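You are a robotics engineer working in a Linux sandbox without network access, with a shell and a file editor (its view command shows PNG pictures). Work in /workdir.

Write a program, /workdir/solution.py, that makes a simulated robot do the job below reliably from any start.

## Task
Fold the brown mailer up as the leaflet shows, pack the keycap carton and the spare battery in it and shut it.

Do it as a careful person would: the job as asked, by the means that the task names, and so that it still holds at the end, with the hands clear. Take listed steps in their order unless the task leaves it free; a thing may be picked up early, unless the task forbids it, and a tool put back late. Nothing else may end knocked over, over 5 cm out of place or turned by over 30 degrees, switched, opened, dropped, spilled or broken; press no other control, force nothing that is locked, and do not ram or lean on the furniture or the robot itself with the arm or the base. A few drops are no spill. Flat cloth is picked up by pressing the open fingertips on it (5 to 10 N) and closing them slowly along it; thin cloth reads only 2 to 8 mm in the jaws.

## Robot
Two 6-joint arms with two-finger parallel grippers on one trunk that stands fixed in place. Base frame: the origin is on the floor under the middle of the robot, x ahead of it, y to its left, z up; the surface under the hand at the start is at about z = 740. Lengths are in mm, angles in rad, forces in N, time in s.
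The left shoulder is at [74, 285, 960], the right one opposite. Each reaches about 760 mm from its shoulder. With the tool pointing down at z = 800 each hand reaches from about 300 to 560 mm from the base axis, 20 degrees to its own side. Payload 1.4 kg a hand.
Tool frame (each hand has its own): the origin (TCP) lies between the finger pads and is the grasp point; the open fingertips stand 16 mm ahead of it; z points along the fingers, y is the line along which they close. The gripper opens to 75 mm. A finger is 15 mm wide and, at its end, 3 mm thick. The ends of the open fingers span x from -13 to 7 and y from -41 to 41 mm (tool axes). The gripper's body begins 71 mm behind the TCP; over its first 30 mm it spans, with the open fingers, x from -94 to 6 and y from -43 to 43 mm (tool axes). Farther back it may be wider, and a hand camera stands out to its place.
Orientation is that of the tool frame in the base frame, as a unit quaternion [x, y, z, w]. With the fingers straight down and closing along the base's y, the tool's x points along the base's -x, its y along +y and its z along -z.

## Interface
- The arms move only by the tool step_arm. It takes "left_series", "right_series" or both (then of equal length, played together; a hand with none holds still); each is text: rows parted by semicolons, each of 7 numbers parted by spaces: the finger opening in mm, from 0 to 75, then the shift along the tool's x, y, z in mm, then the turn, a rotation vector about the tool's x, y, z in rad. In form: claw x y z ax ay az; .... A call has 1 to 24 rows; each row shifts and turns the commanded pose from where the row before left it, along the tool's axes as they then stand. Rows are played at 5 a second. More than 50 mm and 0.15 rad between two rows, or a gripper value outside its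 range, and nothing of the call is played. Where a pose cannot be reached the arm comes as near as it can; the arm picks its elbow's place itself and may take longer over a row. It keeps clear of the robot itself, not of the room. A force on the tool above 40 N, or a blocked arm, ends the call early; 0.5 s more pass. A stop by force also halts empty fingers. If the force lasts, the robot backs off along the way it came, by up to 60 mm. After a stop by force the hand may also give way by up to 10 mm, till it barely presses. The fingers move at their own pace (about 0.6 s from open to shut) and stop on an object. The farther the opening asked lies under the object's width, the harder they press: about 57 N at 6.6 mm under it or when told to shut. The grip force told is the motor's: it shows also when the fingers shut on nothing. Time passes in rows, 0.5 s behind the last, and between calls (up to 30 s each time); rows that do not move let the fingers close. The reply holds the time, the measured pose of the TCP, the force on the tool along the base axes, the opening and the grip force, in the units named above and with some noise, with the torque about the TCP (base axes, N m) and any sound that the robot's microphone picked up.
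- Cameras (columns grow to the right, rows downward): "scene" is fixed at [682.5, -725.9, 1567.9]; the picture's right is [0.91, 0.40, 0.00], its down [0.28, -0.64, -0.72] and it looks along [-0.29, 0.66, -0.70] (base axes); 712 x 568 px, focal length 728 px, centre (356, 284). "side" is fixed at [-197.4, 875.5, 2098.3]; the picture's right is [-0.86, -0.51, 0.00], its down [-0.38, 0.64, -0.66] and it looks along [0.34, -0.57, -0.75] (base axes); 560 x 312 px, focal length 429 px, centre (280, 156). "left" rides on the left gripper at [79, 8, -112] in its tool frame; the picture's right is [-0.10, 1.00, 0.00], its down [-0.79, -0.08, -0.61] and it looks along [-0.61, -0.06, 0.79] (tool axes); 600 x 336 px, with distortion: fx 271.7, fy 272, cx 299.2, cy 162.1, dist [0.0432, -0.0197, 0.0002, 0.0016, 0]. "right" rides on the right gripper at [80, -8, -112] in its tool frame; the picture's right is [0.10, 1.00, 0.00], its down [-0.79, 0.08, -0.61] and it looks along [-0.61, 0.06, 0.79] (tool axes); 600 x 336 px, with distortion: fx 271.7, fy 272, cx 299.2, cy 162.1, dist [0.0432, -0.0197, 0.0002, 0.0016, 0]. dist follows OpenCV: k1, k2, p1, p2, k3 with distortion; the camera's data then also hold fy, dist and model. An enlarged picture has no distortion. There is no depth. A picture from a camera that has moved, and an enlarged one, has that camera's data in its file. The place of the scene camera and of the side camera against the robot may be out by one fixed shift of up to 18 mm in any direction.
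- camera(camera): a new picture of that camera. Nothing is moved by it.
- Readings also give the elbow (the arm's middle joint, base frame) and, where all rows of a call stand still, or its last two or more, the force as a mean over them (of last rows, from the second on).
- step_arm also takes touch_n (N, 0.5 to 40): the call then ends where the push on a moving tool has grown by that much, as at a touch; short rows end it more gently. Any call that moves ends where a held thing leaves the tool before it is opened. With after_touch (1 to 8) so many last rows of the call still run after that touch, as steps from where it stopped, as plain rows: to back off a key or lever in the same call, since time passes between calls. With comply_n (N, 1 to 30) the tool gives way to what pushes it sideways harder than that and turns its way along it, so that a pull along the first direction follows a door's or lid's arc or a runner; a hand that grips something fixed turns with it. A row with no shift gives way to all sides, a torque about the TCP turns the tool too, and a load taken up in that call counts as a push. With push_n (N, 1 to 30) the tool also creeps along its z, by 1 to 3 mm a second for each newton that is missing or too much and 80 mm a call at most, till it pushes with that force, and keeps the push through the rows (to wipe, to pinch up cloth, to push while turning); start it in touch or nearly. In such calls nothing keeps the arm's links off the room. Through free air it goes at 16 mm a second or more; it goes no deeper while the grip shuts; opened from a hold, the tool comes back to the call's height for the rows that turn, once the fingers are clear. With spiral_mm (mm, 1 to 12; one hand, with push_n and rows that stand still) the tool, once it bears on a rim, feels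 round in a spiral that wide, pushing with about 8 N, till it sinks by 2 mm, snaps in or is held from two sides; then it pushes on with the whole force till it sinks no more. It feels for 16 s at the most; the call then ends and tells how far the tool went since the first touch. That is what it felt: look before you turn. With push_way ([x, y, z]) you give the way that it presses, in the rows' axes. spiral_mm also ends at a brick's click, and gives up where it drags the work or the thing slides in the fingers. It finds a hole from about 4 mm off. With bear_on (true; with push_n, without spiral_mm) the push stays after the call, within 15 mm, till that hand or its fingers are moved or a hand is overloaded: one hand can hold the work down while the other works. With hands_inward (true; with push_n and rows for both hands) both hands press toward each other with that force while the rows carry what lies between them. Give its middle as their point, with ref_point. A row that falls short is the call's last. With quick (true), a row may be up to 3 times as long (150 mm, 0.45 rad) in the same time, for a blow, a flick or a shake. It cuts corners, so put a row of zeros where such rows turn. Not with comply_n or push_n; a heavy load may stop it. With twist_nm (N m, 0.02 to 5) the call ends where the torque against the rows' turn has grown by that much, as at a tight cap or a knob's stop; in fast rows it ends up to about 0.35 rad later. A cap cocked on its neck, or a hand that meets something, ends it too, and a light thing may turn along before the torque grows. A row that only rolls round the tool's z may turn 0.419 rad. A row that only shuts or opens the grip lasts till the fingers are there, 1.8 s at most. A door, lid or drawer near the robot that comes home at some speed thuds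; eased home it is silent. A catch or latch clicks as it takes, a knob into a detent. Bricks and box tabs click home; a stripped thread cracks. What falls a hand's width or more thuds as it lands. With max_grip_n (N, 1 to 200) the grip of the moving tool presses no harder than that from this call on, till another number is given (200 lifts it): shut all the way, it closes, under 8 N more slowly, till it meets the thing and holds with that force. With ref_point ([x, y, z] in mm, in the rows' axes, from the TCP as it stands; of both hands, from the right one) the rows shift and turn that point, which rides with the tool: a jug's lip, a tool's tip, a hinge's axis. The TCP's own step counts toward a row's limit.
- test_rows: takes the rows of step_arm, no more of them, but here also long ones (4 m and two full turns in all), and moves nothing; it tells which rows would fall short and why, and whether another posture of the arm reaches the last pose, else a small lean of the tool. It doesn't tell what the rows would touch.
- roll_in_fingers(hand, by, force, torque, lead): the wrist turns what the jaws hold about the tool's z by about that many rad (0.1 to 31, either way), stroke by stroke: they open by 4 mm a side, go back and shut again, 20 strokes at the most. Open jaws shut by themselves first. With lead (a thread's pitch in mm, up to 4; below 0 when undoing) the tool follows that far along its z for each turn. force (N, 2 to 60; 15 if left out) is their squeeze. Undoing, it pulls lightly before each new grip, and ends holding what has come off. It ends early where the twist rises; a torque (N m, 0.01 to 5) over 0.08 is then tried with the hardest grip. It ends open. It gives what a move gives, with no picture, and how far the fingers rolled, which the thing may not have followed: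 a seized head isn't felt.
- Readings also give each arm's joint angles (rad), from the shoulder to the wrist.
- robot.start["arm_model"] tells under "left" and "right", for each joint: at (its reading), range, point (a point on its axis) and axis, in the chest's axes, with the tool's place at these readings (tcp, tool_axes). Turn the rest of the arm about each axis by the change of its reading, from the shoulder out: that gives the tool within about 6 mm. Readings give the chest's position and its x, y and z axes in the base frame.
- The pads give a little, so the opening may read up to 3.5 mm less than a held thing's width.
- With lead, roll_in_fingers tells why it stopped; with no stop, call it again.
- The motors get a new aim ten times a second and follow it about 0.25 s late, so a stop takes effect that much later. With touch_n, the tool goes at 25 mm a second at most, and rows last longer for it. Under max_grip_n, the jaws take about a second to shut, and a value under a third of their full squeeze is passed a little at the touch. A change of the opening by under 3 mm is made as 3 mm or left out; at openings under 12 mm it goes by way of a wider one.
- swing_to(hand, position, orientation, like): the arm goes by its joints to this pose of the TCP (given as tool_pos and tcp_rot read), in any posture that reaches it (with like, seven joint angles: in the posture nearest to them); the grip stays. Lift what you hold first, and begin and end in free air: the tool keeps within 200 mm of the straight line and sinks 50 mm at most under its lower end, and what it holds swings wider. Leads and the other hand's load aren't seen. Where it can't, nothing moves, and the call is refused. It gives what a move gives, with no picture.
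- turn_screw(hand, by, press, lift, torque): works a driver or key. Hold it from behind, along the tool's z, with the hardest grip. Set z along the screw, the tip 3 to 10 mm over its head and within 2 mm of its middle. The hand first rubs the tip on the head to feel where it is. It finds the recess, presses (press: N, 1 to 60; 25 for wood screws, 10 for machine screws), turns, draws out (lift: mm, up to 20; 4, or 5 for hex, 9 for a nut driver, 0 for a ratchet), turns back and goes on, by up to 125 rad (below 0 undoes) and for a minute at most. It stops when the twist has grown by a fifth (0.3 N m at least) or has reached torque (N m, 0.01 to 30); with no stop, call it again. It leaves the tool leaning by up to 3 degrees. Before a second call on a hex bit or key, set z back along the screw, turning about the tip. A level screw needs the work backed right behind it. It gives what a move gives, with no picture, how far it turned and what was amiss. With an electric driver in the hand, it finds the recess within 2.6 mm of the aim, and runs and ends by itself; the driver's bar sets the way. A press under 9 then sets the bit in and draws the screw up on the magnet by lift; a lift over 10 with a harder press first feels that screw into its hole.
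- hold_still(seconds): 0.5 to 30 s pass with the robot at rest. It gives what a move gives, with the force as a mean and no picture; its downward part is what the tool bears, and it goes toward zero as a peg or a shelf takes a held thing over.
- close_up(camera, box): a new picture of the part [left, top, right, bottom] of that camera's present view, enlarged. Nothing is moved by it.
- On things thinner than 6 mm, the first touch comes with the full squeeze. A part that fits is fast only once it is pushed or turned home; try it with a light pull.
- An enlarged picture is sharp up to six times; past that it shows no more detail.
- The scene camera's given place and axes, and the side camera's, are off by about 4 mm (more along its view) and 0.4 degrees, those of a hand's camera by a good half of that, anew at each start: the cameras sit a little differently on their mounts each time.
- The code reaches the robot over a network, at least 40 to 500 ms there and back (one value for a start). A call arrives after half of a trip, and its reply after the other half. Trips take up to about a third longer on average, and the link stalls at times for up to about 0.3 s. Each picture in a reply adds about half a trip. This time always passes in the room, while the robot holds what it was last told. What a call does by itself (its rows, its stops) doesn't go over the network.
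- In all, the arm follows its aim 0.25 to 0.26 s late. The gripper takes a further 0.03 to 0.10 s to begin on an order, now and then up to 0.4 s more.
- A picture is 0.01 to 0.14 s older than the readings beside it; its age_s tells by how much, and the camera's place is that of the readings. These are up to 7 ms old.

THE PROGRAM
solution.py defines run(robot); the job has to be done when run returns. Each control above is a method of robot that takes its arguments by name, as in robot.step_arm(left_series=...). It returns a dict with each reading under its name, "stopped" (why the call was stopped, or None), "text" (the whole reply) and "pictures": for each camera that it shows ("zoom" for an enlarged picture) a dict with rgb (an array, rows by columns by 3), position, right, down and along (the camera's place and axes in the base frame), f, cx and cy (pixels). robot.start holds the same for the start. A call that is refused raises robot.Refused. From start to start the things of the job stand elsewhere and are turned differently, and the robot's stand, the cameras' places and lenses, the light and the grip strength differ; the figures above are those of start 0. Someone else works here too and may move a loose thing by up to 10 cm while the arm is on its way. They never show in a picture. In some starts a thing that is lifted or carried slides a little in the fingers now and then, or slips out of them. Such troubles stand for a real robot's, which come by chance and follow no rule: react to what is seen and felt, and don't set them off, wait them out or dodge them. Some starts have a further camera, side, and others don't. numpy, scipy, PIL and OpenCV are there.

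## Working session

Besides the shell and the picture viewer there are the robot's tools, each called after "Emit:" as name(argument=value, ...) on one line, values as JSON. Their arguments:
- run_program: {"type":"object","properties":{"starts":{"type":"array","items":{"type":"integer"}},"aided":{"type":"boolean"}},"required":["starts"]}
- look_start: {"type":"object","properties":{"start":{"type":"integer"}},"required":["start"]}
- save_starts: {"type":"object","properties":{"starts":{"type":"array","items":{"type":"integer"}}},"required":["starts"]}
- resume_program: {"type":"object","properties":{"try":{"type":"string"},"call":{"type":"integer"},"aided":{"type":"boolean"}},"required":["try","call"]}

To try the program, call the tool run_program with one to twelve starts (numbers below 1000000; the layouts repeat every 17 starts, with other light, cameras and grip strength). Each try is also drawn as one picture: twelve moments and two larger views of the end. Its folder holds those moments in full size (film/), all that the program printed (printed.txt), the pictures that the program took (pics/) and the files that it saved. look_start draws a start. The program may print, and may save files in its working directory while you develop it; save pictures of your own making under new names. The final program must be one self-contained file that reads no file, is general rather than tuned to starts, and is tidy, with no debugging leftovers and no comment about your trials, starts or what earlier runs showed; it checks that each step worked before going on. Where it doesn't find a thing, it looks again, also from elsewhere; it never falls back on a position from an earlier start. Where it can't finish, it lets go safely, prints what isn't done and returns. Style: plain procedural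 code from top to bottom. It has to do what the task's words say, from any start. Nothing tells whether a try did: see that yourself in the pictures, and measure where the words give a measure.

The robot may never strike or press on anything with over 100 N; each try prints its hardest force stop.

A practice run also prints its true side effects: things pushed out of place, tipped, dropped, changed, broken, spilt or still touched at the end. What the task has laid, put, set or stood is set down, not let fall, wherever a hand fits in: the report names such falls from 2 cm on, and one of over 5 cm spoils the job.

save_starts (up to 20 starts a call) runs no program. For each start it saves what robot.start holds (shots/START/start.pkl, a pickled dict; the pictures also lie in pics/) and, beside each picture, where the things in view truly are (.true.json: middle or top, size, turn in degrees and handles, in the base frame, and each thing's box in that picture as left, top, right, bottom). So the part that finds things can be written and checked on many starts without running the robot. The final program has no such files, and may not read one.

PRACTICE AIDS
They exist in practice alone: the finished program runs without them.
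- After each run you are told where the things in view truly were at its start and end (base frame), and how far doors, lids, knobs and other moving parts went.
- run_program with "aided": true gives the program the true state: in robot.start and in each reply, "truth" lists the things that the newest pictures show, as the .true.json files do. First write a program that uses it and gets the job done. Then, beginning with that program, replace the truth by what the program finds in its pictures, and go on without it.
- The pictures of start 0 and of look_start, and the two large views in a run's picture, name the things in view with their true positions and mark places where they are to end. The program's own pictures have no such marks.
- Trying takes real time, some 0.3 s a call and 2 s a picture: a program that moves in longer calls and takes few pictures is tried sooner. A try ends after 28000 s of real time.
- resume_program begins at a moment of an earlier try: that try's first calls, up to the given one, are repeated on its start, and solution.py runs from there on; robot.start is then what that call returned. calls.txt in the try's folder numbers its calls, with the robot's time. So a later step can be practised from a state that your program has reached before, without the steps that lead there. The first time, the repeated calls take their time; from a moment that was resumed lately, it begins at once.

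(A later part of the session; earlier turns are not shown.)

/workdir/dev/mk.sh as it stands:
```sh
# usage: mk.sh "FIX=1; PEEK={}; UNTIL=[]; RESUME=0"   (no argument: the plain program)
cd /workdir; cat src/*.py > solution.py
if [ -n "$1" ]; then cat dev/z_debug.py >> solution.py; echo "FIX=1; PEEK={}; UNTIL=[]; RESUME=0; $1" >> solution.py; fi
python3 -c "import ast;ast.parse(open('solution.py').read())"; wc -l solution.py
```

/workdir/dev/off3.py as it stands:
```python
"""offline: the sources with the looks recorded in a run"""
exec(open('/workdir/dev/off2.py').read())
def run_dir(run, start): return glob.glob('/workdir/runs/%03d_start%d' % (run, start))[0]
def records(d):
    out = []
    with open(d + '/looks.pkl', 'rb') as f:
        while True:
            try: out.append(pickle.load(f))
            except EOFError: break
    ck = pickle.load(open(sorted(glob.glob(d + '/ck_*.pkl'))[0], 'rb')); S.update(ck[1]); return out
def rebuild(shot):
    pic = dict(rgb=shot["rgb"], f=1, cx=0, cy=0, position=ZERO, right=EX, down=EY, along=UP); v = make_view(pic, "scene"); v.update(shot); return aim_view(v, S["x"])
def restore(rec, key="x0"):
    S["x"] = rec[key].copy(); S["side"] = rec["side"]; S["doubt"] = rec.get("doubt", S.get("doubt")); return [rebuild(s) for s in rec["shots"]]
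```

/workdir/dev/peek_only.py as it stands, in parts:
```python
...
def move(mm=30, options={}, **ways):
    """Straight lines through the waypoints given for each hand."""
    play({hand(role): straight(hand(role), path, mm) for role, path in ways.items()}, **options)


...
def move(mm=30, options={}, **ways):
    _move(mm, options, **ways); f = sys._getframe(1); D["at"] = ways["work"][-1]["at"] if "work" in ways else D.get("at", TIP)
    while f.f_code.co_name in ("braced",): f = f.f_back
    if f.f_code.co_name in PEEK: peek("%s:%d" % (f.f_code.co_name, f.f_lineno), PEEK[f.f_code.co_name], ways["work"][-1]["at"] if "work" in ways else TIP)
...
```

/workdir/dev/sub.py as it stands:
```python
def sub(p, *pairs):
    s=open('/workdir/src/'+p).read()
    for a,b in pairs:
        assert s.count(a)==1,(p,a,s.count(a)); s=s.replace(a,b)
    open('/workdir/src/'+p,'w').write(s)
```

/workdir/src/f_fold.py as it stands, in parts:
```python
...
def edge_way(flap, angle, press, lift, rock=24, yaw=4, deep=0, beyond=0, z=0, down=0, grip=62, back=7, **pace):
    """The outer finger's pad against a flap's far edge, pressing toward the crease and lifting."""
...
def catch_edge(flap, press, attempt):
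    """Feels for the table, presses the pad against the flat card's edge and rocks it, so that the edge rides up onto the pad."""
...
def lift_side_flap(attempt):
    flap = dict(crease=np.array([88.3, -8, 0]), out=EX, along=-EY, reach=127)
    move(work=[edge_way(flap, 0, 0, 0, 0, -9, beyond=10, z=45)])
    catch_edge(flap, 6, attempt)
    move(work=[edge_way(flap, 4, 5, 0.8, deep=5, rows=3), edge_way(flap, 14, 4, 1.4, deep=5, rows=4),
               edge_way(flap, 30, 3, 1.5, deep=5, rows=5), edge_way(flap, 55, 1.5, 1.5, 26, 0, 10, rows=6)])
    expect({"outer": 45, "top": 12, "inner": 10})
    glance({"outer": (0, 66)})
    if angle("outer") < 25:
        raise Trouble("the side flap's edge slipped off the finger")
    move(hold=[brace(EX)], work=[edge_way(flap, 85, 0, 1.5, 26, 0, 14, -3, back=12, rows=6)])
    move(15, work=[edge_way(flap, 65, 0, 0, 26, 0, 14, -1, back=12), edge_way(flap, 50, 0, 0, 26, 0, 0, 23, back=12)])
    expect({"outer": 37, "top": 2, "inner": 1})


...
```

```bash
cd /workdir && cat runs/102_start43/log.txt; ls runs/102_start43/pics | tail; cat dev/pv.py; cat dev/v.py | head -40
```

```text
resumed achieve fold the front wall R 59 miss 334.8
t: 113.1 | left_tool_pos: [381.0, -43.6, 756.4] | left_tcp_rot: [0.158, 0.942, -0.29, -0.062] | left_contact_force: [1.6, -0.6, 0.6] | left_wrist_torque: [-0.09, 0.03, 0.01] | left_grip_width: 0.0 | left_gripper_force: 0.0 | left_joint angles: [0.599, 1.056, 0.0, 1.271, 0.665, 0.986, 0.311] | left_elbow: [266.1, 15
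  peek0 #62 now box [5 7] +4 Rfe=-8 front=139 Lfe=-8 | H -8 42 4 (0 0 0) W 60 14 41 (0.0 0.0 0.0) g33 lag 0 0 0
[1.6, -0.6, 0.6] [-1.1, 0.2, 2.4]
085_left.json
085_left.png
086_right.json
086_right.png
087_zoom.json
087_zoom.png
import sys, glob, cv2, numpy as np
ims = []
for n in sys.argv[2:]:
    for f in sorted(glob.glob("runs/%s/pics/%03d_*.png" % (sys.argv[1], int(n)))):
        im = cv2.imread(f); im = cv2.resize(im, (int(im.shape[1] * 300 / im.shape[0]), 300)); im = np.pad(im[:, :500], ((0, 0), (0, max(0, 500 - im.shape[1])), (0, 0)))
        cv2.putText(im, f.split("/")[-1], (5, 20), 0, .6, (0, 255, 255), 2); ims.append(im)
ims += [ims[0] * 0] * (-len(ims) % 3)
cv2.imwrite("pics/v.png", np.vstack([np.hstack(ims[i:i + 3]) for i in range(0, len(ims), 3)]))
"""v.py run start index... : the pictures of those records, with the estimate drawn in if an index ends with +"""
exec(open('/workdir/dev/off3.py').read())
ims = []; R = None; a = sys.argv[1:]; run = int(a.pop(0))
for t in a:
    if t.endswith(":"): R = records(run_dir(run, int(t[:-1]))); continue
    t, _, pick = t.partition("/"); rec = R[int(t.rstrip("+"))]; V = restore(rec, "x")
    if pick: V = [V[int(c)] for c in pick]
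    for v in V[-3:]:
        im = draw(v) if t.endswith("+") else np.ascontiguousarray(v["rgb"][:, :, ::-1]); cv2.putText(im, "%s %s" % (t, rec["tag"]), (5, 20), 0, .6, (0, 255, 255), 2); ims.append(im)
n = len(ims); montage(ims, 1 if n == 1 else 2 if n <= 4 else 3, 700 if n <= 2 else 600 if n <= 4 else 480)
```

```bash
cd /workdir && python3 dev/pv.py 102_start43 85 86 87 && grep -n "left_contact_force\|right_contact_force" runs/102_start43/log.txt | cut -c1-900 | head -3; sed -n 1,40p runs/101_start43/log.txt | cut -c1-220
```

```text
2:t: 113.1 | left_tool_pos: [381.0, -43.6, 756.4] | left_tcp_rot: [0.158, 0.942, -0.29, -0.062] | left_contact_force: [1.6, -0.6, 0.6] | left_wrist_torque: [-0.09, 0.03, 0.01] | left_grip_width: 0.0 | left_gripper_force: 0.0 | left_joint angles: [0.599, 1.056, 0.0, 1.271, 0.665, 0.986, 0.311] | left_elbow: [266.1, 15
== survey #0 t0
 box [358.9 -56.3 -68.5] off [ 3.9 -3.3 -0.5] joints [-0.4 -0.   0.1 -2.2 -2.7 -0.4] [ 0.5 -0.3 -0.1 -2.3  1.7 -0.5] items [591.3 273.3 118. ] [ 450.7 -464.   133. ]
== handle battery put_aside #27 t41
== handle carton put_aside #27 t41
 look0 #30 t41 make_room:1770 sh0.75 0.6s box [359 -56 -68] moved [0 0 0] err [0.2 0.3 0. ] 
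== slide_mailer  17 #30 t41
   lag [3. 1. 4.] [5. 0. 0.]
 look1 #41 t62 slide_mailer:1010 sh0.67 2.8s box [382 -64 -82] moved [37 -9 13] err [-0.1  0.1  0.5] 
   lag [5. 1. 2.] [-0.  0.  1.]
 look2 #51 t81 slide_mailer:1010 sh0.70 0.7s box [349 -63 -91] moved [11 -3  4] err [0.3 0.2 0.8] 
   lag [ 1. -2.  1.] [ 4. -1.  3.]
 look3 #59 t93 slide_mailer:1010 sh0.67 0.6s box [338 -59 -94] moved [0 1 1] err [-0.7 -0.1 -0. ] 
== achieve fold the front wall R #59 t93
 look4 #69 t114 raise_front:1107 sh0.38 0.3s box [339 -61 -93] moved [ 1 -2  1] err [-2.   0.4 -0.6] front=55 | H -11 42 5 (-0 -4 -18) W 66 -86 48 (-3.0 6.9 -5.5) g62 lag 11 2 -1
 look5 #78 t141 achieve:1756 sh0.52 1.5s box [342 -61 -92] moved [3 0 1] err [0.1 0.5 0.4] Rfe=-10 front=86 Lfe=-10 
== achieve fold the back wall R #78 t141
 look6 #85 t162 raise_back:1161 sh0.70 0.2s box [342 -60 -93] moved [0 1 0] err [ 0.6  1.3 -0.1] front=75(+10) back=4(-2) | H -5 -16 7 (-0 1 -17) W 110 215 40 (0.1 0.4 -0.3) g62 lag 2 1 -3
fold the back wall: the lid's edge slipped off the finger
   lag [4. 1. 2.] [0. 0. 0.]
 look7 #91 t174 achieve:1756 sh0.55 3.3s box [340 -60 -92] moved [-1  0  0] err [-0.7  1.2  0. ] TILT 2 Rbe=0 Lbe=0 front=75(+2) back=4(-4) 
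 look8 #98 t197 raise_back:1161 sh0.70 0.2s box [341 -60 -93] moved [1 0 0] err [-0.2  1.7 -0.2] back=5 | H -6 -14 7 (-0 1 -16) W 110 214 40 (-0.1 0.6 -0.6) g62 lag 2 1 -2
   #103 the left forearm leant on something, up to 7 N
   #104 the left forearm leant on something, up to 7 N
   lag [ 3. -2.  3.] [1. 0. 0.]
 look9 #108 t232 achieve:1756 sh0.61 3.0s box [344 -62 -92] moved [ 3 -2  1] err [ 0.8  0.5 -0.1] Rbe=-13 Lbe=-13(-2) lid=-22 
== slide_mailer  6 #108 t232
 look10 #119 t252 slide_mailer:1010 sh0.62 1.4s box [373  -8 -90] moved [-5 -8  0] err [0.8 0.7 0.1] lid=-22 
 look11 #128 t266 slide_mailer:1010 sh0.61 1.5s box [377  -1 -90] moved [-1 -1  0] err [0.9 0.6 0.4] lid=-22 
== achieve fold the ears R #128 t266
   lag [1. 3. 1.] [ 5. -1. -1.]
 look12 #144 t310 achieve:1756 sh0.66 3.4s box [376  -1 -90] moved [0 0 0] err [0.6 0.5 0.4] Rfe=94 Rbe=93 
== achieve fold the ears L #144 t310
   lag [ 1. -2.  1.] [ 4.  1. -2.]
 look13 #160 t356 achieve:1756 sh0.67 3.5s box [376  -1 -90] moved [0 0 0] err [0.4 0.4 0.3] Lbe=88 Lfe=95 
== achieve lock the side wall R #160 t356
  peek14 #168 lift_side_flap:1232 box [0 0] -0 front=86 back=84 | H -24 -2 8 (-0 1 -20) W 224 -8 43 (0.3 0.4 -0.6) g62 lag -1 -0 -2
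  peek15 #175 lift_side_flap:1234 box [0 0] -0 Rinner=12 Rtop=18 Router=39 | H -24 -2 8 (3 1 -20) W 161 -9 102 (-1.7 0.9 -0.8) g62 lag -0 -1 -2
 look16 #176 t397 lift_side_flap:1237 sh0.63 0.2s box [376   0 -90] moved [0 0 0] err [0.5 0.9 0.1] Rtop=18(-4) Router=39 | H -24 -2 8 (3 1 -20) W 161 -9 102 (-1.7 0.9 -0.8) g62 lag -0 -1 -2
  peek17 #178 lift_side_flap:1240 box [0 0] -0 Rinner=6 Rtop=12 Router=79 | H -25 -1 8 (1 1 -21) W 97 -5 122 (-1.3 1.0 -0.8) g62 lag -2 3 -1
  peek18 #180 lift_side_flap:1241 box [0 0] -0 Rinner=1 Rtop=6 Router=37 | H -25 -1 8 (1 1 -21) W 187 -5 112 (-0.1 0.3 -0.9) g62 lag 3 3 -3
```

View /workdir/pics/v.png

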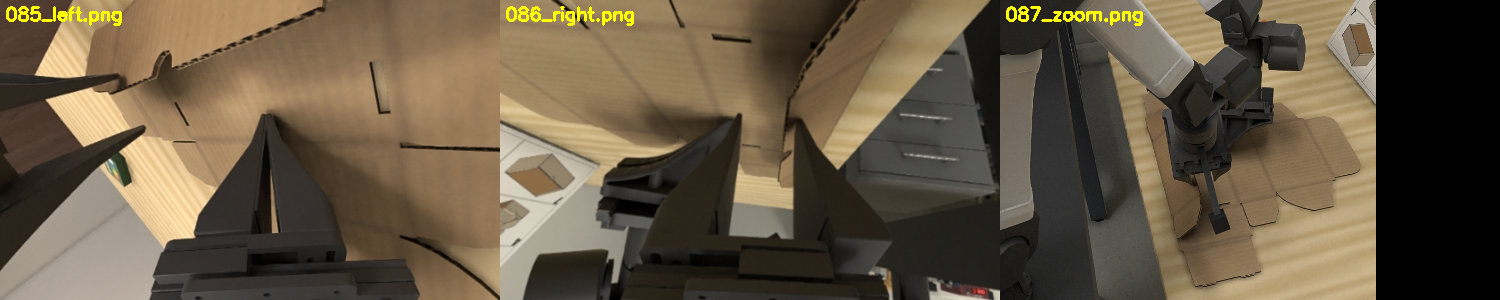

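Emit:
resume_program(try="100_start43", call=82, aided=true)

```text
start 43: the program ran to its end; ended at 147 s after 3 calls; force stops 1, the hardest at 40 N; side effects: spares box is still touched; picture: runs/103_start43/film.png
truly, at the start (base frame, mm): brown mailer middle [355.0, -53.0, 741.0], turned -68.0 degrees; keycap carton middle [447.0, -461.0, 748.0], turned 133.0 degrees; brown mailer inside top [359.0, -52.0, 743.0], turned -68.0 degrees; spare battery middle [586.0, 277.0, 749.0], turned -61.0 degrees; brown mailer right front ear middle [318.0, -185.0, 741.0], turned to -0.0 degrees (shut 90.0, open 0.0); test card middle [80.0, 540.0, 850.0], turned 3.0 degrees; brown mailer front wall middle [277.0, -84.0, 741.0], turned to 0.0 degrees (shut 90.0, open 0.0); brown mailer right outer wall middle [399.0, -164.0, 741.0], turned to -0.0 degrees (shut 90.0, open 0.0); brown mailer right wall top middle [412.0, -195.0, 741.0], turned to 0.0 degrees (shut 90.0, open 0.0); brown mailer right inner wall middle [424.0, -226.0, 741.0], turned to 0.0 degrees (shut 90.0, open 0.0); brown mailer right back ear middle [473.0, -123.0, 741.0], turned to 0.0 degrees (shut 90.0, open 0.0); brown mailer left front ear middle [238.0, 17.0, 741.0], turned to -0.0 degrees (shut 90.0, open 0.0); brown mailer back wall middle [434.0, -22.0, 741.0], turned to -0.0 degrees (shut 90.0, open 0.0); brown mailer left outer wall middle [311.0, 57.0, 741.0], turned to -0.0 degrees (shut 90.0, open 0.0); brown mailer left wall top middle [299.0, 89.0, 741.0], turned to 0.0 degrees (shut 90.0, open 0.0); brown mailer left back ear middle [392.0, 79.0, 741.0], turned to 0.0 degrees (shut 90.0, open 0.0)
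truly, at the end (base frame, mm): brown mailer middle [339.0, -61.0, 741.0], turned -91.0 degrees; keycap carton middle [447.0, -461.0, 748.0], turned 133.0 degrees; brown mailer inside top [343.0, -61.0, 743.0], turned -91.0 degrees; brown mailer back wall middle [424.0, -63.0, 741.0], turned to 0.0 degrees (shut 90.0, open 0.0); brown mailer right back ear middle [421.0, -171.0, 742.0], turned to 0.4 degrees (shut 90.0, open 0.0); brown mailer right outer wall middle [337.0, -180.0, 742.0], turned to 0.2 degrees (shut 90.0, open 0.0); brown mailer left back ear middle [424.0, 46.0, 742.0], turned to 0.5 degrees (shut 90.0, open 0.0); brown mailer right wall top middle [337.0, -214.0, 742.0], turned to -0.2 degrees (shut 90.0, open 0.0); brown mailer left outer wall middle [341.0, 58.0, 742.0], turned to 0.2 degrees (shut 90.0, open 0.0); brown mailer front wall middle [276.0, -60.0, 770.0], turned to 73.2 degrees (shut 90.0, open 0.0); brown mailer right front ear middle [275.0, -169.0, 769.0], turned to -0.8 degrees (shut 90.0, open 0.0); brown mailer right inner wall middle [336.0, -248.0, 742.0], turned to 0.1 degrees (shut 90.0, open 0.0); brown mailer left front ear middle [278.0, 48.0, 769.0], turned to -0.8 degrees (shut 90.0, open 0.0); brown mailer left wall top middle [341.0, 91.0, 742.0], turned to -0.1 degrees (shut 90.0, open 0.0); brown mailer lid middle [507.0, -64.0, 742.0], turned to -0.0 degrees (shut 90.0, open 0.0); brown mailer right lid wing middle [505.0, -163.0, 742.0], turned to 0.1 degrees (shut 90.0, open 0.0)
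truly, parts that move: brown mailer right front ear turns from 90 (shut) to 0 (open) degrees: -0 at the start, -8.5 to -0 on the way, -0.8 at the end; brown mailer front wall turns from 90 (shut) to 0 (open) degrees: 0 at the start, 0 to 138.9 on the way, 73.2 at the end; brown mailer right outer wall turns from 90 (shut) to 0 (open) degrees: -0 at the start, -0 to 0.4 on the way, 0.2 at the end; brown mailer right wall top turns from 90 (shut) to 0 (open) degrees: 0 at the start, -0.2 to 0 on the way, -0.2 at the end; brown mailer right inner wall turns from 90 (shut) to 0 (open) degrees: 0 at the start, 0 to 0.1 on the way, 0.1 at the end; brown mailer right back ear turns from 90 (shut) to 0 (open) degrees: 0 at the start, 0 to 0.4 on the way, 0.4 at the end; brown mailer left front ear turns from 90 (shut) to 0 (open) degrees: -0 at the start, -0.8 to -0 on the way, -0.8 at the end; brown mailer back wall turns from 90 (shut) to 0 (open) degrees: -0 at the start, -0 to -0 on the way, 0 at the end
```

```bash
cd /workdir && tail -2 runs/103_start43/log.txt | cut -c1-400; ls runs/103_start43/pics | tail -6; ls runs/100_start43/pics | sed -n 60,110p | grep png | tr '\n' ' '; cat dev/sub.py; cat src/b_model.py
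```

```text
  peek0 #62 now box [5 5] +3 front=73 | H -14 33 -1 (0 0 0) W 70 51 34 (0.0 0.0 0.0) g34 lag 0 0 0
[3.6, 0.1, 19.1] [-4.8, -0.6, 1.1]
106_left.json
106_left.png
107_right.json
107_right.png
108_zoom.json
108_zoom.png
055_right.png 056_zoom.png 064_left.png 065_right.png 066_zoom.png 080_right.png 091_left.png 092_right.png 093_zoom.png 108_left.png 109_right.png 110_zoom.png 123_left.png 124_right.png 125_zoom.png 138_left.png 139_right.png 140_zoom.png 149_right.png 159_left.png 160_right.png 161_zoom.png 171_left.png 172_right.png 173_zoom.png 189_left.png def sub(p, *pairs):
    s=open('/workdir/src/'+p).read()
    for a,b in pairs:
        assert s.count(a)==1,(p,a,s.count(a)); s=s.replace(a,b)
    open('/workdir/src/'+p,'w').write(s)
# ---------------------------------------------------------------- the mailer's shape

def panel_outlines():
    """For each panel of the flat blank: its parent, a point on its crease, the way out from it and its outline."""
    def both_sides(half):
        return half + [(-x, y) for x, y in half[::-1]]

    panels = {
        "floor": (None, None, None, both_sides([(86, -54), (88.3, -54), (88.3, 54), (86, 54)])),
        "front": ("floor", (0, -54), (0, -1),
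                  both_sides([(0.1, -103.6), (5.5, -105), (9.3, -109), (10.8, -114.7), (85, -114.7), (85, -54)])),
        "back": ("floor", (0, 54), (0, 1), both_sides([(85, 54), (85, 115)])),
        "lid": ("back", (0, 115), (0, 1), both_sides([(76.7, 115), (76.7, 220)])),
        "tuck": ("lid", (0, 220), (0, 1), both_sides([(73, 220), (73, 252), (71.3, 261), (66.5, 268.5), (59, 273.5), (50, 275.3)]))}
    ear = [(85, 57), (131.8, 57), (135, 60.4), (135, 97), (109.8, 111.4), (85, 112.9)]
    wing = [(76.7, 118), (86, 119.5), (94, 123.5), (102, 130), (129, 162.3), (129, 195.2), (76.7, 213.8)]
    inner = [(156.1, -51.4), (215.3, -48.4), (215.3, -38), (218, -36), (218, -21), (215.3, -19)]
    for sign, end in ((1, "right "), (-1, "left ")):
        for name, parent, outline in (
                ("front ear", "front", [(x, -y) for x, y in ear[::-1]]), ("back ear", "back", ear), ("wing", "lid", wing),
                ("outer", "floor", [(88.3, -55.4), (149.3, -55.4), (149.3, 55.4), (88.3, 55.4)]),
                ("top", end + "outer", [(149.3, -51.6), (156.1, -51.6), (156.1, 51.6), (149.3, 51.6)]),
                ("inner", end + "top", inner + [(x, -y) for x, y in inner[::-1]])):
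            panels[end + name] = parent, (sign * outline[0][0], 0), (sign, 0), [(sign * x, y) for x, y in outline][::sign]
    return panels


PANELS = panel_outlines()
NAMES = list(PANELS)
SLOTS = [[(sx * x, sy * y) for x, y in ((79.6, 17.2), (84.3, 17.2), (84.3, 39.8), (79.6, 39.8))][::-sx * sy]
         for sx in (-1, 1) for sy in (-1, 1)]


def border_points(ring, step=4):
    """Points along an outline, with the outward direction at each."""
    ring, points = np.array(ring, float), []
    for a, b in zip(ring, np.roll(ring, -1, 0)):
        count = int(np.linalg.norm(b - a) / step)
        points += [[*(a + (b - a) * (i + 0.5) / count), *unit(b - a)[::-1] * [1, -1]] for i in range(count)]
    return np.array(points)


def rim_table():
    """Rows of panel number, x, y, outward x, y and whether it is the panel's own crease; and masks of the panels' faces."""
    rows, faces = [], np.zeros((len(NAMES), 420, 460), np.uint8)
    for i, (name, (parent, at, out, outline)) in enumerate(PANELS.items()):
        cv2.fillPoly(faces[i], [np.round((np.array(outline) + [230, 130]) * 8).astype(np.int32)], 1, shift=3)
        for point in np.vstack([border_points(ring) for ring in [outline] + (SLOTS if parent is None else [])]):
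            if not any(abs((point[:2] - c[1]) @ c[2]) < 0.3 for c in PANELS.values() if c[0] == name):
                rows.append([i, *point, parent is not None and abs((point[:2] - at) @ out) < 0.3])
    return np.array(rows), faces


def carried_by():
    """carried[i, j] is 1 where panel i turns with the crease of panel j."""
    carried = np.eye(len(NAMES))
    for i, name in enumerate(NAMES[1:], 1):
        carried[i] += carried[NAMES.index(PANELS[name][0])]
    return carried[:, 1:]


RIM, FACES = rim_table()
CARRIED = carried_by()


def folded(angles, R=np.eye(3), p=ZERO):
    """Each panel's turn and shift for these crease angles; the flat card's middle plane is at z = 1.5."""
    poses = {"floor": (R, p)}
    for name, (parent, at, out, _) in list(PANELS.items())[1:]:
        Q, crease, (R, p) = turn([out[1], -out[0], 0], angles.get(name, 0)), np.array([*at, 1.5]), poses[parent]
        poses[name] = R @ Q, R @ (crease - Q @ crease) + p
    return poses
```

```bash
cd /workdir && for r in 09[3-9] 101; do for d in runs/${r}_*; do grep -h "look.*lift_side_flap" $d/log.txt 2>/dev/null | sed -E 's/.*err \[[^]]*\]//; s/\| H.*W/W/' | cut -c1-110 | sed "s#^#${d#runs/} #"; done; done; grep -n "lift_side_flap\|roll_side" runs/101_start40/log.txt | cut -c1-200
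```

```text
094_start19  back=83 Rinner=11 front=87 Rtop=12 Router=46 W 158 -10 106 (-1.9 1.1 -1.6) g62 lag -4 -2 2
094_start19  back=88(+2) Louter=43 Ltop=13 Linner=11 W 160 -10 103 (-1.7 -0.1 0.1) g62 lag -1 -2 -1
094_start20  back=83 Rtop=11 Router=46 Rinner=10 W 160 -13 105 (-2.1 1.9 -2.3) g62 lag -2 -5 1
094_start20  back=88 Rtop=86(+4) Louter=39(+2) Ltop=22(-6) Linner=12(+2) W 159 -11 103 (-1.5 0.9 -0.2) g62 lag -2 -3 -1
094_start22  Rinner=12 Rtop=13 Router=42 back=83 front=86 W 161 -10 104 (-2.1 0.6 -0.7) g62 lag -0 -2 -0
094_start22  Linner=12 Ltop=14 back=88(+2) Louter=41 W 161 -9 104 (-2.3 0.6 -0.6) g62 lag -0 -1 -0
094_start23  Rinner=12(+2) Rtop=31(-16) Router=34(+8) front=87 back=85(-2) W 157 -11 101 (-0.6 0.1 1.2) g63 lag -4 -3 -3
094_start23  Linner=10 back=88 Ltop=15(-3) Louter=45 W 158 -8 105 (-2.1 1.5 -2.0) g62 lag -3 0 1
094_start24  back=84 front=86 Router=44 Rtop=12 Rinner=12 W 160 -10 104 (-2.0 0.7 -1.2) g62 lag -1 -2 0
094_start24  Linner=12 Ltop=12 Louter=44 back=88 W 160 -11 104 (-1.9 0.4 -0.6) g62 lag -1 -3 -0
094_start26  Rinner=11 Rtop=12 Router=45 front=87 back=84 W 159 -9 104 (-1.8 0.2 -0.6) g62 lag -2 -1 0
094_start26  Linner=11 Ltop=14(-2) Louter=45 back=88 W 158 -10 105 (-1.6 0.3 -0.7) g62 lag -3 -2 1
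094_start28  Rinner=13 Rtop=19(-4) Router=39(+2) back=84 front=86 W 161 -11 103 (-2.0 1.3 -0.9) g62 lag -0 -3 -1
094_start28  Linner=11 Ltop=14 back=88 Louter=45 front=88 W 158 -10 106 (-1.8 1.6 -2.2) g62 lag -3 -2 2
094_start29  front=87 back=84 Router=37(+4) Rtop=27(-11) Rinner=11(+4) W 158 -10 102 (-1.2 -0.0 0.7) g62 lag -4 -2 -2
094_start29  Linner=10 Ltop=11 Louter=46 back=88 W 159 -9 105 (-1.9 0.6 -1.2) g62 lag -3 -1 1
094_start32  Rinner=12 Rtop=12 Router=44 front=87 back=83 W 160 -12 104 (-2.3 1.5 -1.6) g62 lag -1 -4 0
094_start32  back=88(+2) Linner=11 Louter=44 Ltop=12 W 161 -11 104 (-2.2 1.8 -1.9) g62 lag -0 -3 -0
096_start12  front=88(-2) back=83 Router=46 Rtop=11 Rinner=10 W 158 -10 105 (-1.6 0.1 -0.7) g62 lag -3 -2 1
096_start12  Linner=11 Ltop=14 Louter=44 back=88 Rtop=85(+5) Rinner=94(-4) W 160 -8 105 (-2.0 0.5 -1.1) g62 lag -1 -0 1
096_start29  front=86 back=84 Router=38(+2) Rtop=24(-8) Rinner=11(+4) W 159 -11 102 (-1.3 0.1 0.4) g62 lag -2 -3 -2
096_start29  Linner=11 Ltop=12 Louter=45 back=88 W 159 -11 105 (-1.8 0.4 -0.8) g62 lag -2 -3 1
097_start27  back=83 front=88(-2) Router=49 Rtop=10 Rinner=9 W 155 -10 105 (-1.1 1.3 -0.9) g63 lag -7 -2 1
097_start27  back=88(+2) Louter=45 Ltop=13 Linner=10 W 158 -10 105 (-1.9 1.9 -2.5) g62 lag -3 -2 1
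101_start40  Rtop=29(-13) Router=36(+6) W 158 -9 101 (-1.0 -0.4 1.4) g62 lag -3 -1 -3
101_start40  Linner=11(+3) Ltop=28(-12) Louter=37(+5) W 158 -10 104 (-1.5 0.1 0.2) g62 lag -3 -2 -0
101_start43  Rtop=18(-4) Router=39 W 161 -9 102 (-1.7 0.9 -0.8) g62 lag -0 -1 -2
101_start43  Louter=46 W 157 -11 106 (-1.7 1.9 -2.5) g62 lag -4 -3 2
36:  peek15 #176 lift_side_flap:1232 box [-2  1] +0 front=87 back=86 | H -28 0 7 (1 0 -18) W 226 -4 43 (-0.1 -0.2 0.8) g62 lag 0 4 -2
37:  peek16 #183 lift_side_flap:1234 box [-2  1] +0 Rinner=12 Rtop=29 Router=36 | H -24 2 9 (4 1 -18) W 158 -9 101 (-1.0 -0.4 1.4) g62 lag -3 -1 -3
38: look17 #184 t419 lift_side_flap:1237 sh0.34 0.3s box [377  -1 -91] moved [ 0 -1  0] err [-0.7 -2.7 -0.7] Rtop=29(-13) Router=36(+6) | H -24 2 9 (4 1 -18) W 158 -9 101 (-1.0 -0.4 1.4) g62 lag -3 -1
39:  peek18 #186 lift_side_flap:1240 box [-2  1] +0 Rinner=6 Rtop=22 Router=77 | H -26 1 8 (2 1 -18) W 97 -7 123 (-0.7 -0.4 1.0) g62 lag -2 1 -1
40:  peek19 #188 lift_side_flap:1241 box [-2  1] +0 Rinner=1 Rtop=13 Router=36 | H -26 1 8 (2 1 -18) W 185 -6 113 (0.6 -1.4 2.2) g62 lag 1 2 -2
41:  peek20 #191 roll_side_wall:1269 box [-2  1] +0 | H -26 1 8 (2 1 -18) W 187 5 39 (-0.2 -0.2 -0.2) g0 lag 1 1 -1
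42:  peek21 #194 roll_side_wall:1270 box [-2  1] +0 Rinner=3 Rtop=17 Router=87 | H -26 1 8 (2 1 -18) W 85 6 109 (-0.1 -0.7 0.9) g0 lag -7 2 1
43:  peek22 #197 roll_side_wall:1271 box [-2  1] +0 Rinner=16 Rtop=91 | H -26 1 8 (2 1 -18) W 41 -1 57 (1.3 -0.9 0.1) g61 lag 2 -5 -7
44:  peek23 #200 roll_side_wall:1273 box [-2  1] +0 Rinner=53 Rtop=98 Router=90 Rfe=94 | H -26 1 8 (2 1 -18) W 60 3 25 (-3.2 0.7 -3.4) g32 lag 2 -1 0
53:  peek30 #224 lift_side_flap:1232 box [3 1] +0 | H -26 1 9 (1 -0 -18) W 226 -9 45 (0.1 -0.2 0.6) g62 lag 1 -1 -0
54:  peek31 #231 lift_side_flap:1234 box [3 1] +0 Linner=11 Ltop=28 Louter=37 | H -26 0 10 (4 0 -19) W 158 -10 104 (-1.5 0.1 0.2) g62 lag -3 -2 -0
55: look32 #232 t487 lift_side_flap:1237 sh0.52 0.2s box [381  -1 -88] moved [1 0 1] err [-0.1 -2.9  0.7] Linner=11(+3) Ltop=28(-12) Louter=37(+5) | H -26 0 10 (4 0 -19) W 158 -10 104 (-1.5 0.1 0.2) g
56:  peek33 #234 lift_side_flap:1240 box [3 1] +0 Linner=8 Ltop=23 Louter=76 | H -26 3 9 (2 -0 -19) W 96 -9 122 (-0.3 -1.3 2.3) g62 lag -3 -1 -1
57:  peek34 #236 lift_side_flap:1241 box [3 1] +0 Linner=1 Ltop=12 | H -26 3 9 (2 -0 -19) W 186 -10 113 (0.2 -0.3 0.5) g62 lag 2 -2 -2
58:  peek35 #239 roll_side_wall:1269 box [3 1] +0 Louter=36 | H -26 3 9 (2 -0 -19) W 187 -1 37 (0.5 -0.5 1.0) g0 lag 1 -5 -3
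59:  peek36 #242 roll_side_wall:1270 box [3 1] +0 Linner=3 Ltop=16 Louter=87 | H -26 3 9 (2 -0 -19) W 84 3 110 (0.3 -0.9 1.8) g0 lag -7 -1 2
60:  peek37 #245 roll_side_wall:1271 box [3 1] +0 Linner=14 Ltop=93 Louter=85 | H -26 3 10 (2 -0 -19) W 42 -2 58 (1.2 -1.0 -0.1) g61 lag 3 -6 -7
61:  peek38 #248 roll_side_wall:1273 box [3 1] +0 Linner=53 Ltop=99 Louter=90 | H -26 3 10 (2 -0 -19) W 60 3 25 (-3.6 0.7 -3.5) g30 lag 3 -1 0
```

```bash
cd /workdir && cat > /tmp/e.py <<'EOF'
exec(open('dev/sub.py').read())
sub('f_fold.py',
("""    catch_edge(flap, 6, attempt)
    move(work=[edge_way(flap, 4, 5, 0.8, deep=5, rows=3), edge_way(flap, 14, 4, 1.4, deep=5, rows=4),
               edge_way(flap, 30, 3, 1.5, deep=5, rows=5), edge_way(flap, 55, 1.5, 1.5, 26, 0, 10, rows=6)])
""", """    catch_edge(flap, 5.5, attempt)
    move(work=[edge_way(flap, 4, 4, 0.8, deep=5, back=9, rows=3)])
    move(work=[edge_way(flap, 14, 2.6, 1.4, deep=5, back=15, rows=4)])
    move(work=[edge_way(flap, 30, 2, 1.5, deep=7, back=18, rows=5)])
    move(work=[edge_way(flap, 55, 1, 1.5, 26, 0, 10, back=15, rows=6)])
"""))
EOF
python3 /tmp/e.py; grep -n "^==" runs/101_start40/log.txt runs/094_start23/log.txt runs/097_start27/log.txt | grep "side wall"; bash dev/mk.sh 'FIX=0; PEEK=dict(catch_edge=("work",), lift_side_flap=("work",)); UNTIL=["battery pack"]; RESUME=101'
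```

```text
runs/101_start40/log.txt:35:== achieve lock the side wall R #168 t377
runs/101_start40/log.txt:52:== achieve lock the side wall L #220 t462
runs/094_start23/log.txt:33:== achieve lock the side wall R #184 t360
runs/094_start23/log.txt:37:== achieve lock the side wall L #214 t427
runs/097_start27/log.txt:8:== achieve lock the side wall R #203 t432
runs/097_start27/log.txt:12:== achieve lock the side wall L #233 t509
1951 solution.py
```

Emit:
resume_program(try="101_start40", call=168, aided=true)

```text
start 40: the program ran to its end; ended at 529 s after 91 calls; force stops 1, the hardest at 40 N; side effects: none; picture: runs/104_start40/film.png
truly, at the start (base frame, mm): brown mailer middle [442.0, -81.0, 741.0], turned -104.0 degrees; keycap carton middle [518.0, -314.0, 748.0], turned -151.0 degrees; brown mailer inside top [446.0, -82.0, 743.0], turned -104.0 degrees; spare battery middle [382.0, 221.0, 749.0], turned -62.0 degrees; brown mailer left front ear middle [388.0, 45.0, 741.0], turned to -0.0 degrees (shut 90.0, open 0.0); brown mailer front wall middle [360.0, -60.0, 741.0], turned to 0.0 degrees (shut 90.0, open 0.0); brown mailer left outer wall middle [471.0, 35.0, 741.0], turned to -0.0 degrees (shut 90.0, open 0.0); brown mailer left wall top middle [479.0, 68.0, 741.0], turned to 0.0 degrees (shut 90.0, open 0.0); brown mailer left inner wall middle [487.0, 100.0, 741.0], turned to 0.0 degrees (shut 90.0, open 0.0); brown mailer right front ear middle [335.0, -166.0, 741.0], turned to -0.0 degrees (shut 90.0, open 0.0); brown mailer left back ear middle [549.0, 5.0, 741.0], turned to 0.0 degrees (shut 90.0, open 0.0); brown mailer right outer wall middle [413.0, -196.0, 741.0], turned to -0.0 degrees (shut 90.0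, open 0.0); brown mailer back wall middle [524.0, -101.0, 741.0], turned to -0.0 degrees (shut 90.0, open 0.0); brown mailer right wall top middle [405.0, -229.0, 741.0], turned to 0.0 degrees (shut 90.0, open 0.0); brown mailer right inner wall middle [397.0, -261.0, 741.0], turned to 0.0 degrees (shut 90.0, open 0.0); brown mailer right back ear middle [496.0, -206.0, 741.0], turned to 0.0 degrees (shut 90.0, open 0.0)
truly, at the end (base frame, mm): brown mailer middle [387.0, -7.0, 741.0], turned -92.0 degrees; keycap carton middle [518.0, -314.0, 748.0], turned -151.0 degrees; brown mailer inside top [391.0, -7.0, 743.0], turned -92.0 degrees; spare battery middle [374.0, 323.0, 749.0], turned -1.0 degrees; brown mailer right wall top middle [385.0, -92.0, 803.0], turned to 89.5 degrees (shut 90.0, open 0.0); brown mailer left wall top middle [390.0, 78.0, 802.0], turned to 91.3 degrees (shut 90.0, open 0.0); brown mailer right lid wing middle [461.0, -109.0, 851.0], turned to 0.8 degrees (shut 90.0, open 0.0); brown mailer left lid wing middle [467.0, 90.0, 851.0], turned to 0.0 degrees (shut 90.0, open 0.0); brown mailer left front ear middle [359.0, 79.0, 771.0], turned to 89.5 degrees (shut 90.0, open 0.0); brown mailer right outer wall middle [385.0, -96.0, 772.0], turned to 89.5 degrees (shut 90.0, open 0.0); brown mailer left outer wall middle [390.0, 81.0, 772.0], turned to 89.5 degrees (shut 90.0, open 0.0); brown mailer right front ear middle [354.0, -91.0, 771.0], turned to 89.5 degrees (shut 90.0, open 0.0); brown mailer right inner wall middle [385.0, -88.0, 773.0], turned to 89.9 degrees (shut 90.0, open 0.0); brown mailer left inner wall middle [390.0, 74.0, 772.0], turned to 88.0 degrees (shut 90.0, open 0.0); brown mailer left back ear middle [420.0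, 77.0, 771.0], turned to 89.5 degrees (shut 90.0, open 0.0); brown mailer lid middle [464.0, -9.0, 850.0], turned to -23.6 degrees (shut 90.0, open 0.0)
truly, parts that move: brown mailer left front ear turns from 90 (shut) to 0 (open) degrees: -0 at the start, -26.4 to 162.9 on the way, 89.5 at the end; brown mailer front wall turns from 90 (shut) to 0 (open) degrees: 0 at the start, 0 to 145.9 on the way, 89.3 at the end; brown mailer left outer wall turns from 90 (shut) to 0 (open) degrees: -0 at the start, -0.2 to 90.5 on the way, 89.5 at the end; brown mailer left wall top turns from 90 (shut) to 0 (open) degrees: 0 at the start, -0.2 to 98.9 on the way, 91.3 at the end; brown mailer left inner wall turns from 90 (shut) to 0 (open) degrees: 0 at the start, 0 to 111.9 on the way, 88 at the end; brown mailer right front ear turns from 90 (shut) to 0 (open) degrees: -0 at the start, -26.4 to 168.8 on the way, 89.5 at the end; brown mailer left back ear turns from 90 (shut) to 0 (open) degrees: 0 at the start, -44.3 to 159.3 on the way, 89.5 at the end; brown mailer right outer wall turns from 90 (shut) to 0 (open) degrees: -0 at the start, -0.2 to 90.6 on the way, 89.5 at the end
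```

```bash
cd /workdir && cut -c1-190 runs/104_start40/log.txt
```

```text
resumed achieve lock the side wall R 168 miss 3.2
== achieve lock the side wall R #168 t378
  peek0 #176 lift_side_flap:1232 box [-2  1] +0 Rfe=98 Rbe=94 front=87 Lfe=95 back=86 Lbe=92 lid=-24 | H -28 -1 7 (1 0 -18) W 226 -5 43 (-0.0 -0.1 -0.2) g62 lag 0 3 -2
  peek1 #178 catch_edge:1083 box [-2  1] +0 | H -28 -1 7 (1 0 -18) W 227 -7 9 (-0.2 -0.0 0.2) g62 lag 1 1 -1
  peek2 #180 catch_edge:1085 box [-2  1] +0 | H -28 -1 7 (1 0 -18) W 226 -8 1 (-1.5 0.0 -5.9) g62 lag 3 0 10
  peek3 #182 catch_edge:1087 box [-2  1] +0 | H -25 1 9 (4 1 -18) W 217 -7 2 (-6.3 0.2 -2.9) g62 lag 2 1 -0
  peek4 #184 catch_edge:1090 box [-2  1] +0 Router=2 | H -25 1 9 (4 1 -18) W 217 -7 2 (-6.3 -0.3 -2.2) g62 lag 1 1 -0
  peek5 #186 catch_edge:1091 box [-2  1] +0 | H -25 1 9 (4 1 -18) W 215 -7 1 (-6.0 -0.2 -0.9) g62 lag -0 1 -1
  peek6 #188 lift_side_flap:1234 box [-2  1] +0 | H -25 1 9 (4 1 -18) W 216 -9 6 (-3.7 -0.1 2.2) g62 lag 1 -1 -3
  peek7 #190 lift_side_flap:1235 box [-2  1] +0 Rinner=5 Rtop=5 Router=8 | H -25 1 9 (4 1 -18) W 213 -9 28 (-2.4 -0.5 1.6) g62 lag 1 -1 -3
  peek8 #192 lift_side_flap:1236 box [-2  1] +0 Rinner=13 Rtop=14 Router=16 | H -25 1 9 (4 1 -18) W 199 -10 60 (-2.0 -0.5 2.5) g62 lag 1 -2 -3
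  peek9 #194 lift_side_flap:1237 box [-2  1] +0 Rinner=9 Rtop=10 Router=48 | H -25 1 9 (4 1 -18) W 157 -7 103 (-0.3 -0.8 1.1) g62 lag -4 1 -1
 look10 #195 t421 lift_side_flap:1239 sh0.42 0.2s box [378  -1 -90] moved [1 0 0] err [ 0.5 -2.2 -0.1] Router=49 | H -25 1 9 (4 1 -18) W 157 -7 103 (-0.3 -0.8 1.1) g62 lag -4 1 -1
  peek11 #197 lift_side_flap:1242 box [-2  1] +0 Rinner=6 Rtop=7 Router=85 | H -26 1 8 (2 1 -18) W 95 -6 122 (-0.3 -0.5 1.5) g62 lag -4 2 -1
  peek12 #199 lift_side_flap:1243 box [-2  1] +0 Rinner=1 Rtop=1 Router=40 | H -26 1 8 (2 1 -18) W 185 -7 112 (0.6 -1.0 2.1) g62 lag 0 1 -3
   #206 heard: click, click
 look13 #213 t456 achieve:1758 sh0.55 0.8s box [380  -1 -89] moved [2 0 1] err [-0.9 -2.   0.2] Rinner=90 Rtop=90 Router=90 Rfe=90 Rbe=90 lid=-24(-2) 
== achieve lock the side wall L #213 t456
  peek14 #217 lift_side_flap:1232 box [2 1] -0 back=88 | H -26 1 9 (1 -1 -18) W 227 -8 44 (-0.0 -0.4 0.9) g62 lag 2 -0 -1
  peek15 #219 catch_edge:1083 box [2 1] -0 | H -26 1 9 (1 -1 -18) W 227 -9 10 (-0.1 -0.3 0.5) g62 lag 2 -1 -0
  peek16 #221 catch_edge:1085 box [2 1] -0 | H -26 2 9 (1 -1 -18) W 226 -10 -1 (-1.2 0.1 -4.4) g62 lag 3 -2 8
  peek17 #223 catch_edge:1087 box [2 1] -0 | H -25 2 10 (4 -0 -19) W 216 -8 1 (-6.2 -0.0 -3.6) g63 lag 1 0 2
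  peek18 #225 catch_edge:1090 box [2 1] -0 Louter=2 | H -25 2 10 (4 -0 -19) W 216 -7 1 (-6.7 0.4 -4.8) g63 lag 0 1 3
  peek19 #227 catch_edge:1091 box [2 1] -0 | H -25 2 10 (4 -0 -19) W 215 -7 0 (-6.2 0.5 -3.8) g63 lag -1 1 2
  peek20 #229 lift_side_flap:1234 box [2 1] -0 | H -25 2 10 (4 -0 -19) W 215 -9 7 (-3.8 -0.3 1.5) g63 lag 0 -1 -1
  peek21 #231 lift_side_flap:1235 box [2 1] -0 Linner=5 Ltop=6 Louter=8 | H -25 2 10 (4 -0 -19) W 212 -10 29 (-2.3 -0.8 1.9) g63 lag 1 -2 -1
  peek22 #233 lift_side_flap:1236 box [2 1] -0 Linner=12 Ltop=13 Louter=16 | H -25 2 10 (4 -0 -18) W 199 -10 61 (-2.1 -0.4 1.5) g63 lag 1 -2 -2
  peek23 #235 lift_side_flap:1237 box [2 1] -0 Linner=9 Ltop=10 Louter=48 | H -25 2 10 (4 -0 -18) W 158 -9 104 (-0.5 -0.7 0.8) g63 lag -3 -1 -0
 look24 #236 t487 lift_side_flap:1239 sh0.56 0.2s box [380   0 -89] moved [1 0 0] err [-0.4 -1.6  0.3] Louter=48 | H -25 2 10 (4 -0 -18) W 158 -9 104 (-0.5 -0.7 0.8) g63 lag -3 -1 -0
  peek25 #238 lift_side_flap:1242 box [2 1] -0 Linner=6 Ltop=7 Louter=83 | H -26 4 10 (2 -1 -19) W 98 -8 121 (0.0 -1.1 1.6) g62 lag -1 -0 -2
  peek26 #240 lift_side_flap:1243 box [2 1] -0 Linner=1 Ltop=1 Louter=39 | H -26 4 10 (2 -1 -19) W 185 -9 113 (0.5 -1.1 2.0) g62 lag 1 -1 -2
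   #247 heard: click, click
 look27 #254 t522 achieve:1758 sh0.59 0.9s box [384   0 -91] moved [ 4  0 -2] err [-0.6 -1.8  0.3] Linner=88(+2) Lfe=90 Ltop=91 Louter=90 Lbe=90 
Stopped: stopping before handle battery pack. Not done: packing, shutting the lid.
  peek28 #259 end box [2 5] -2 | H -117 -16 142 (-0 -0 1) W 116 -22 139 (0.3 -0.6 2.5) g8 lag 1 -2 -4
done t528 calls 259 real 161
```

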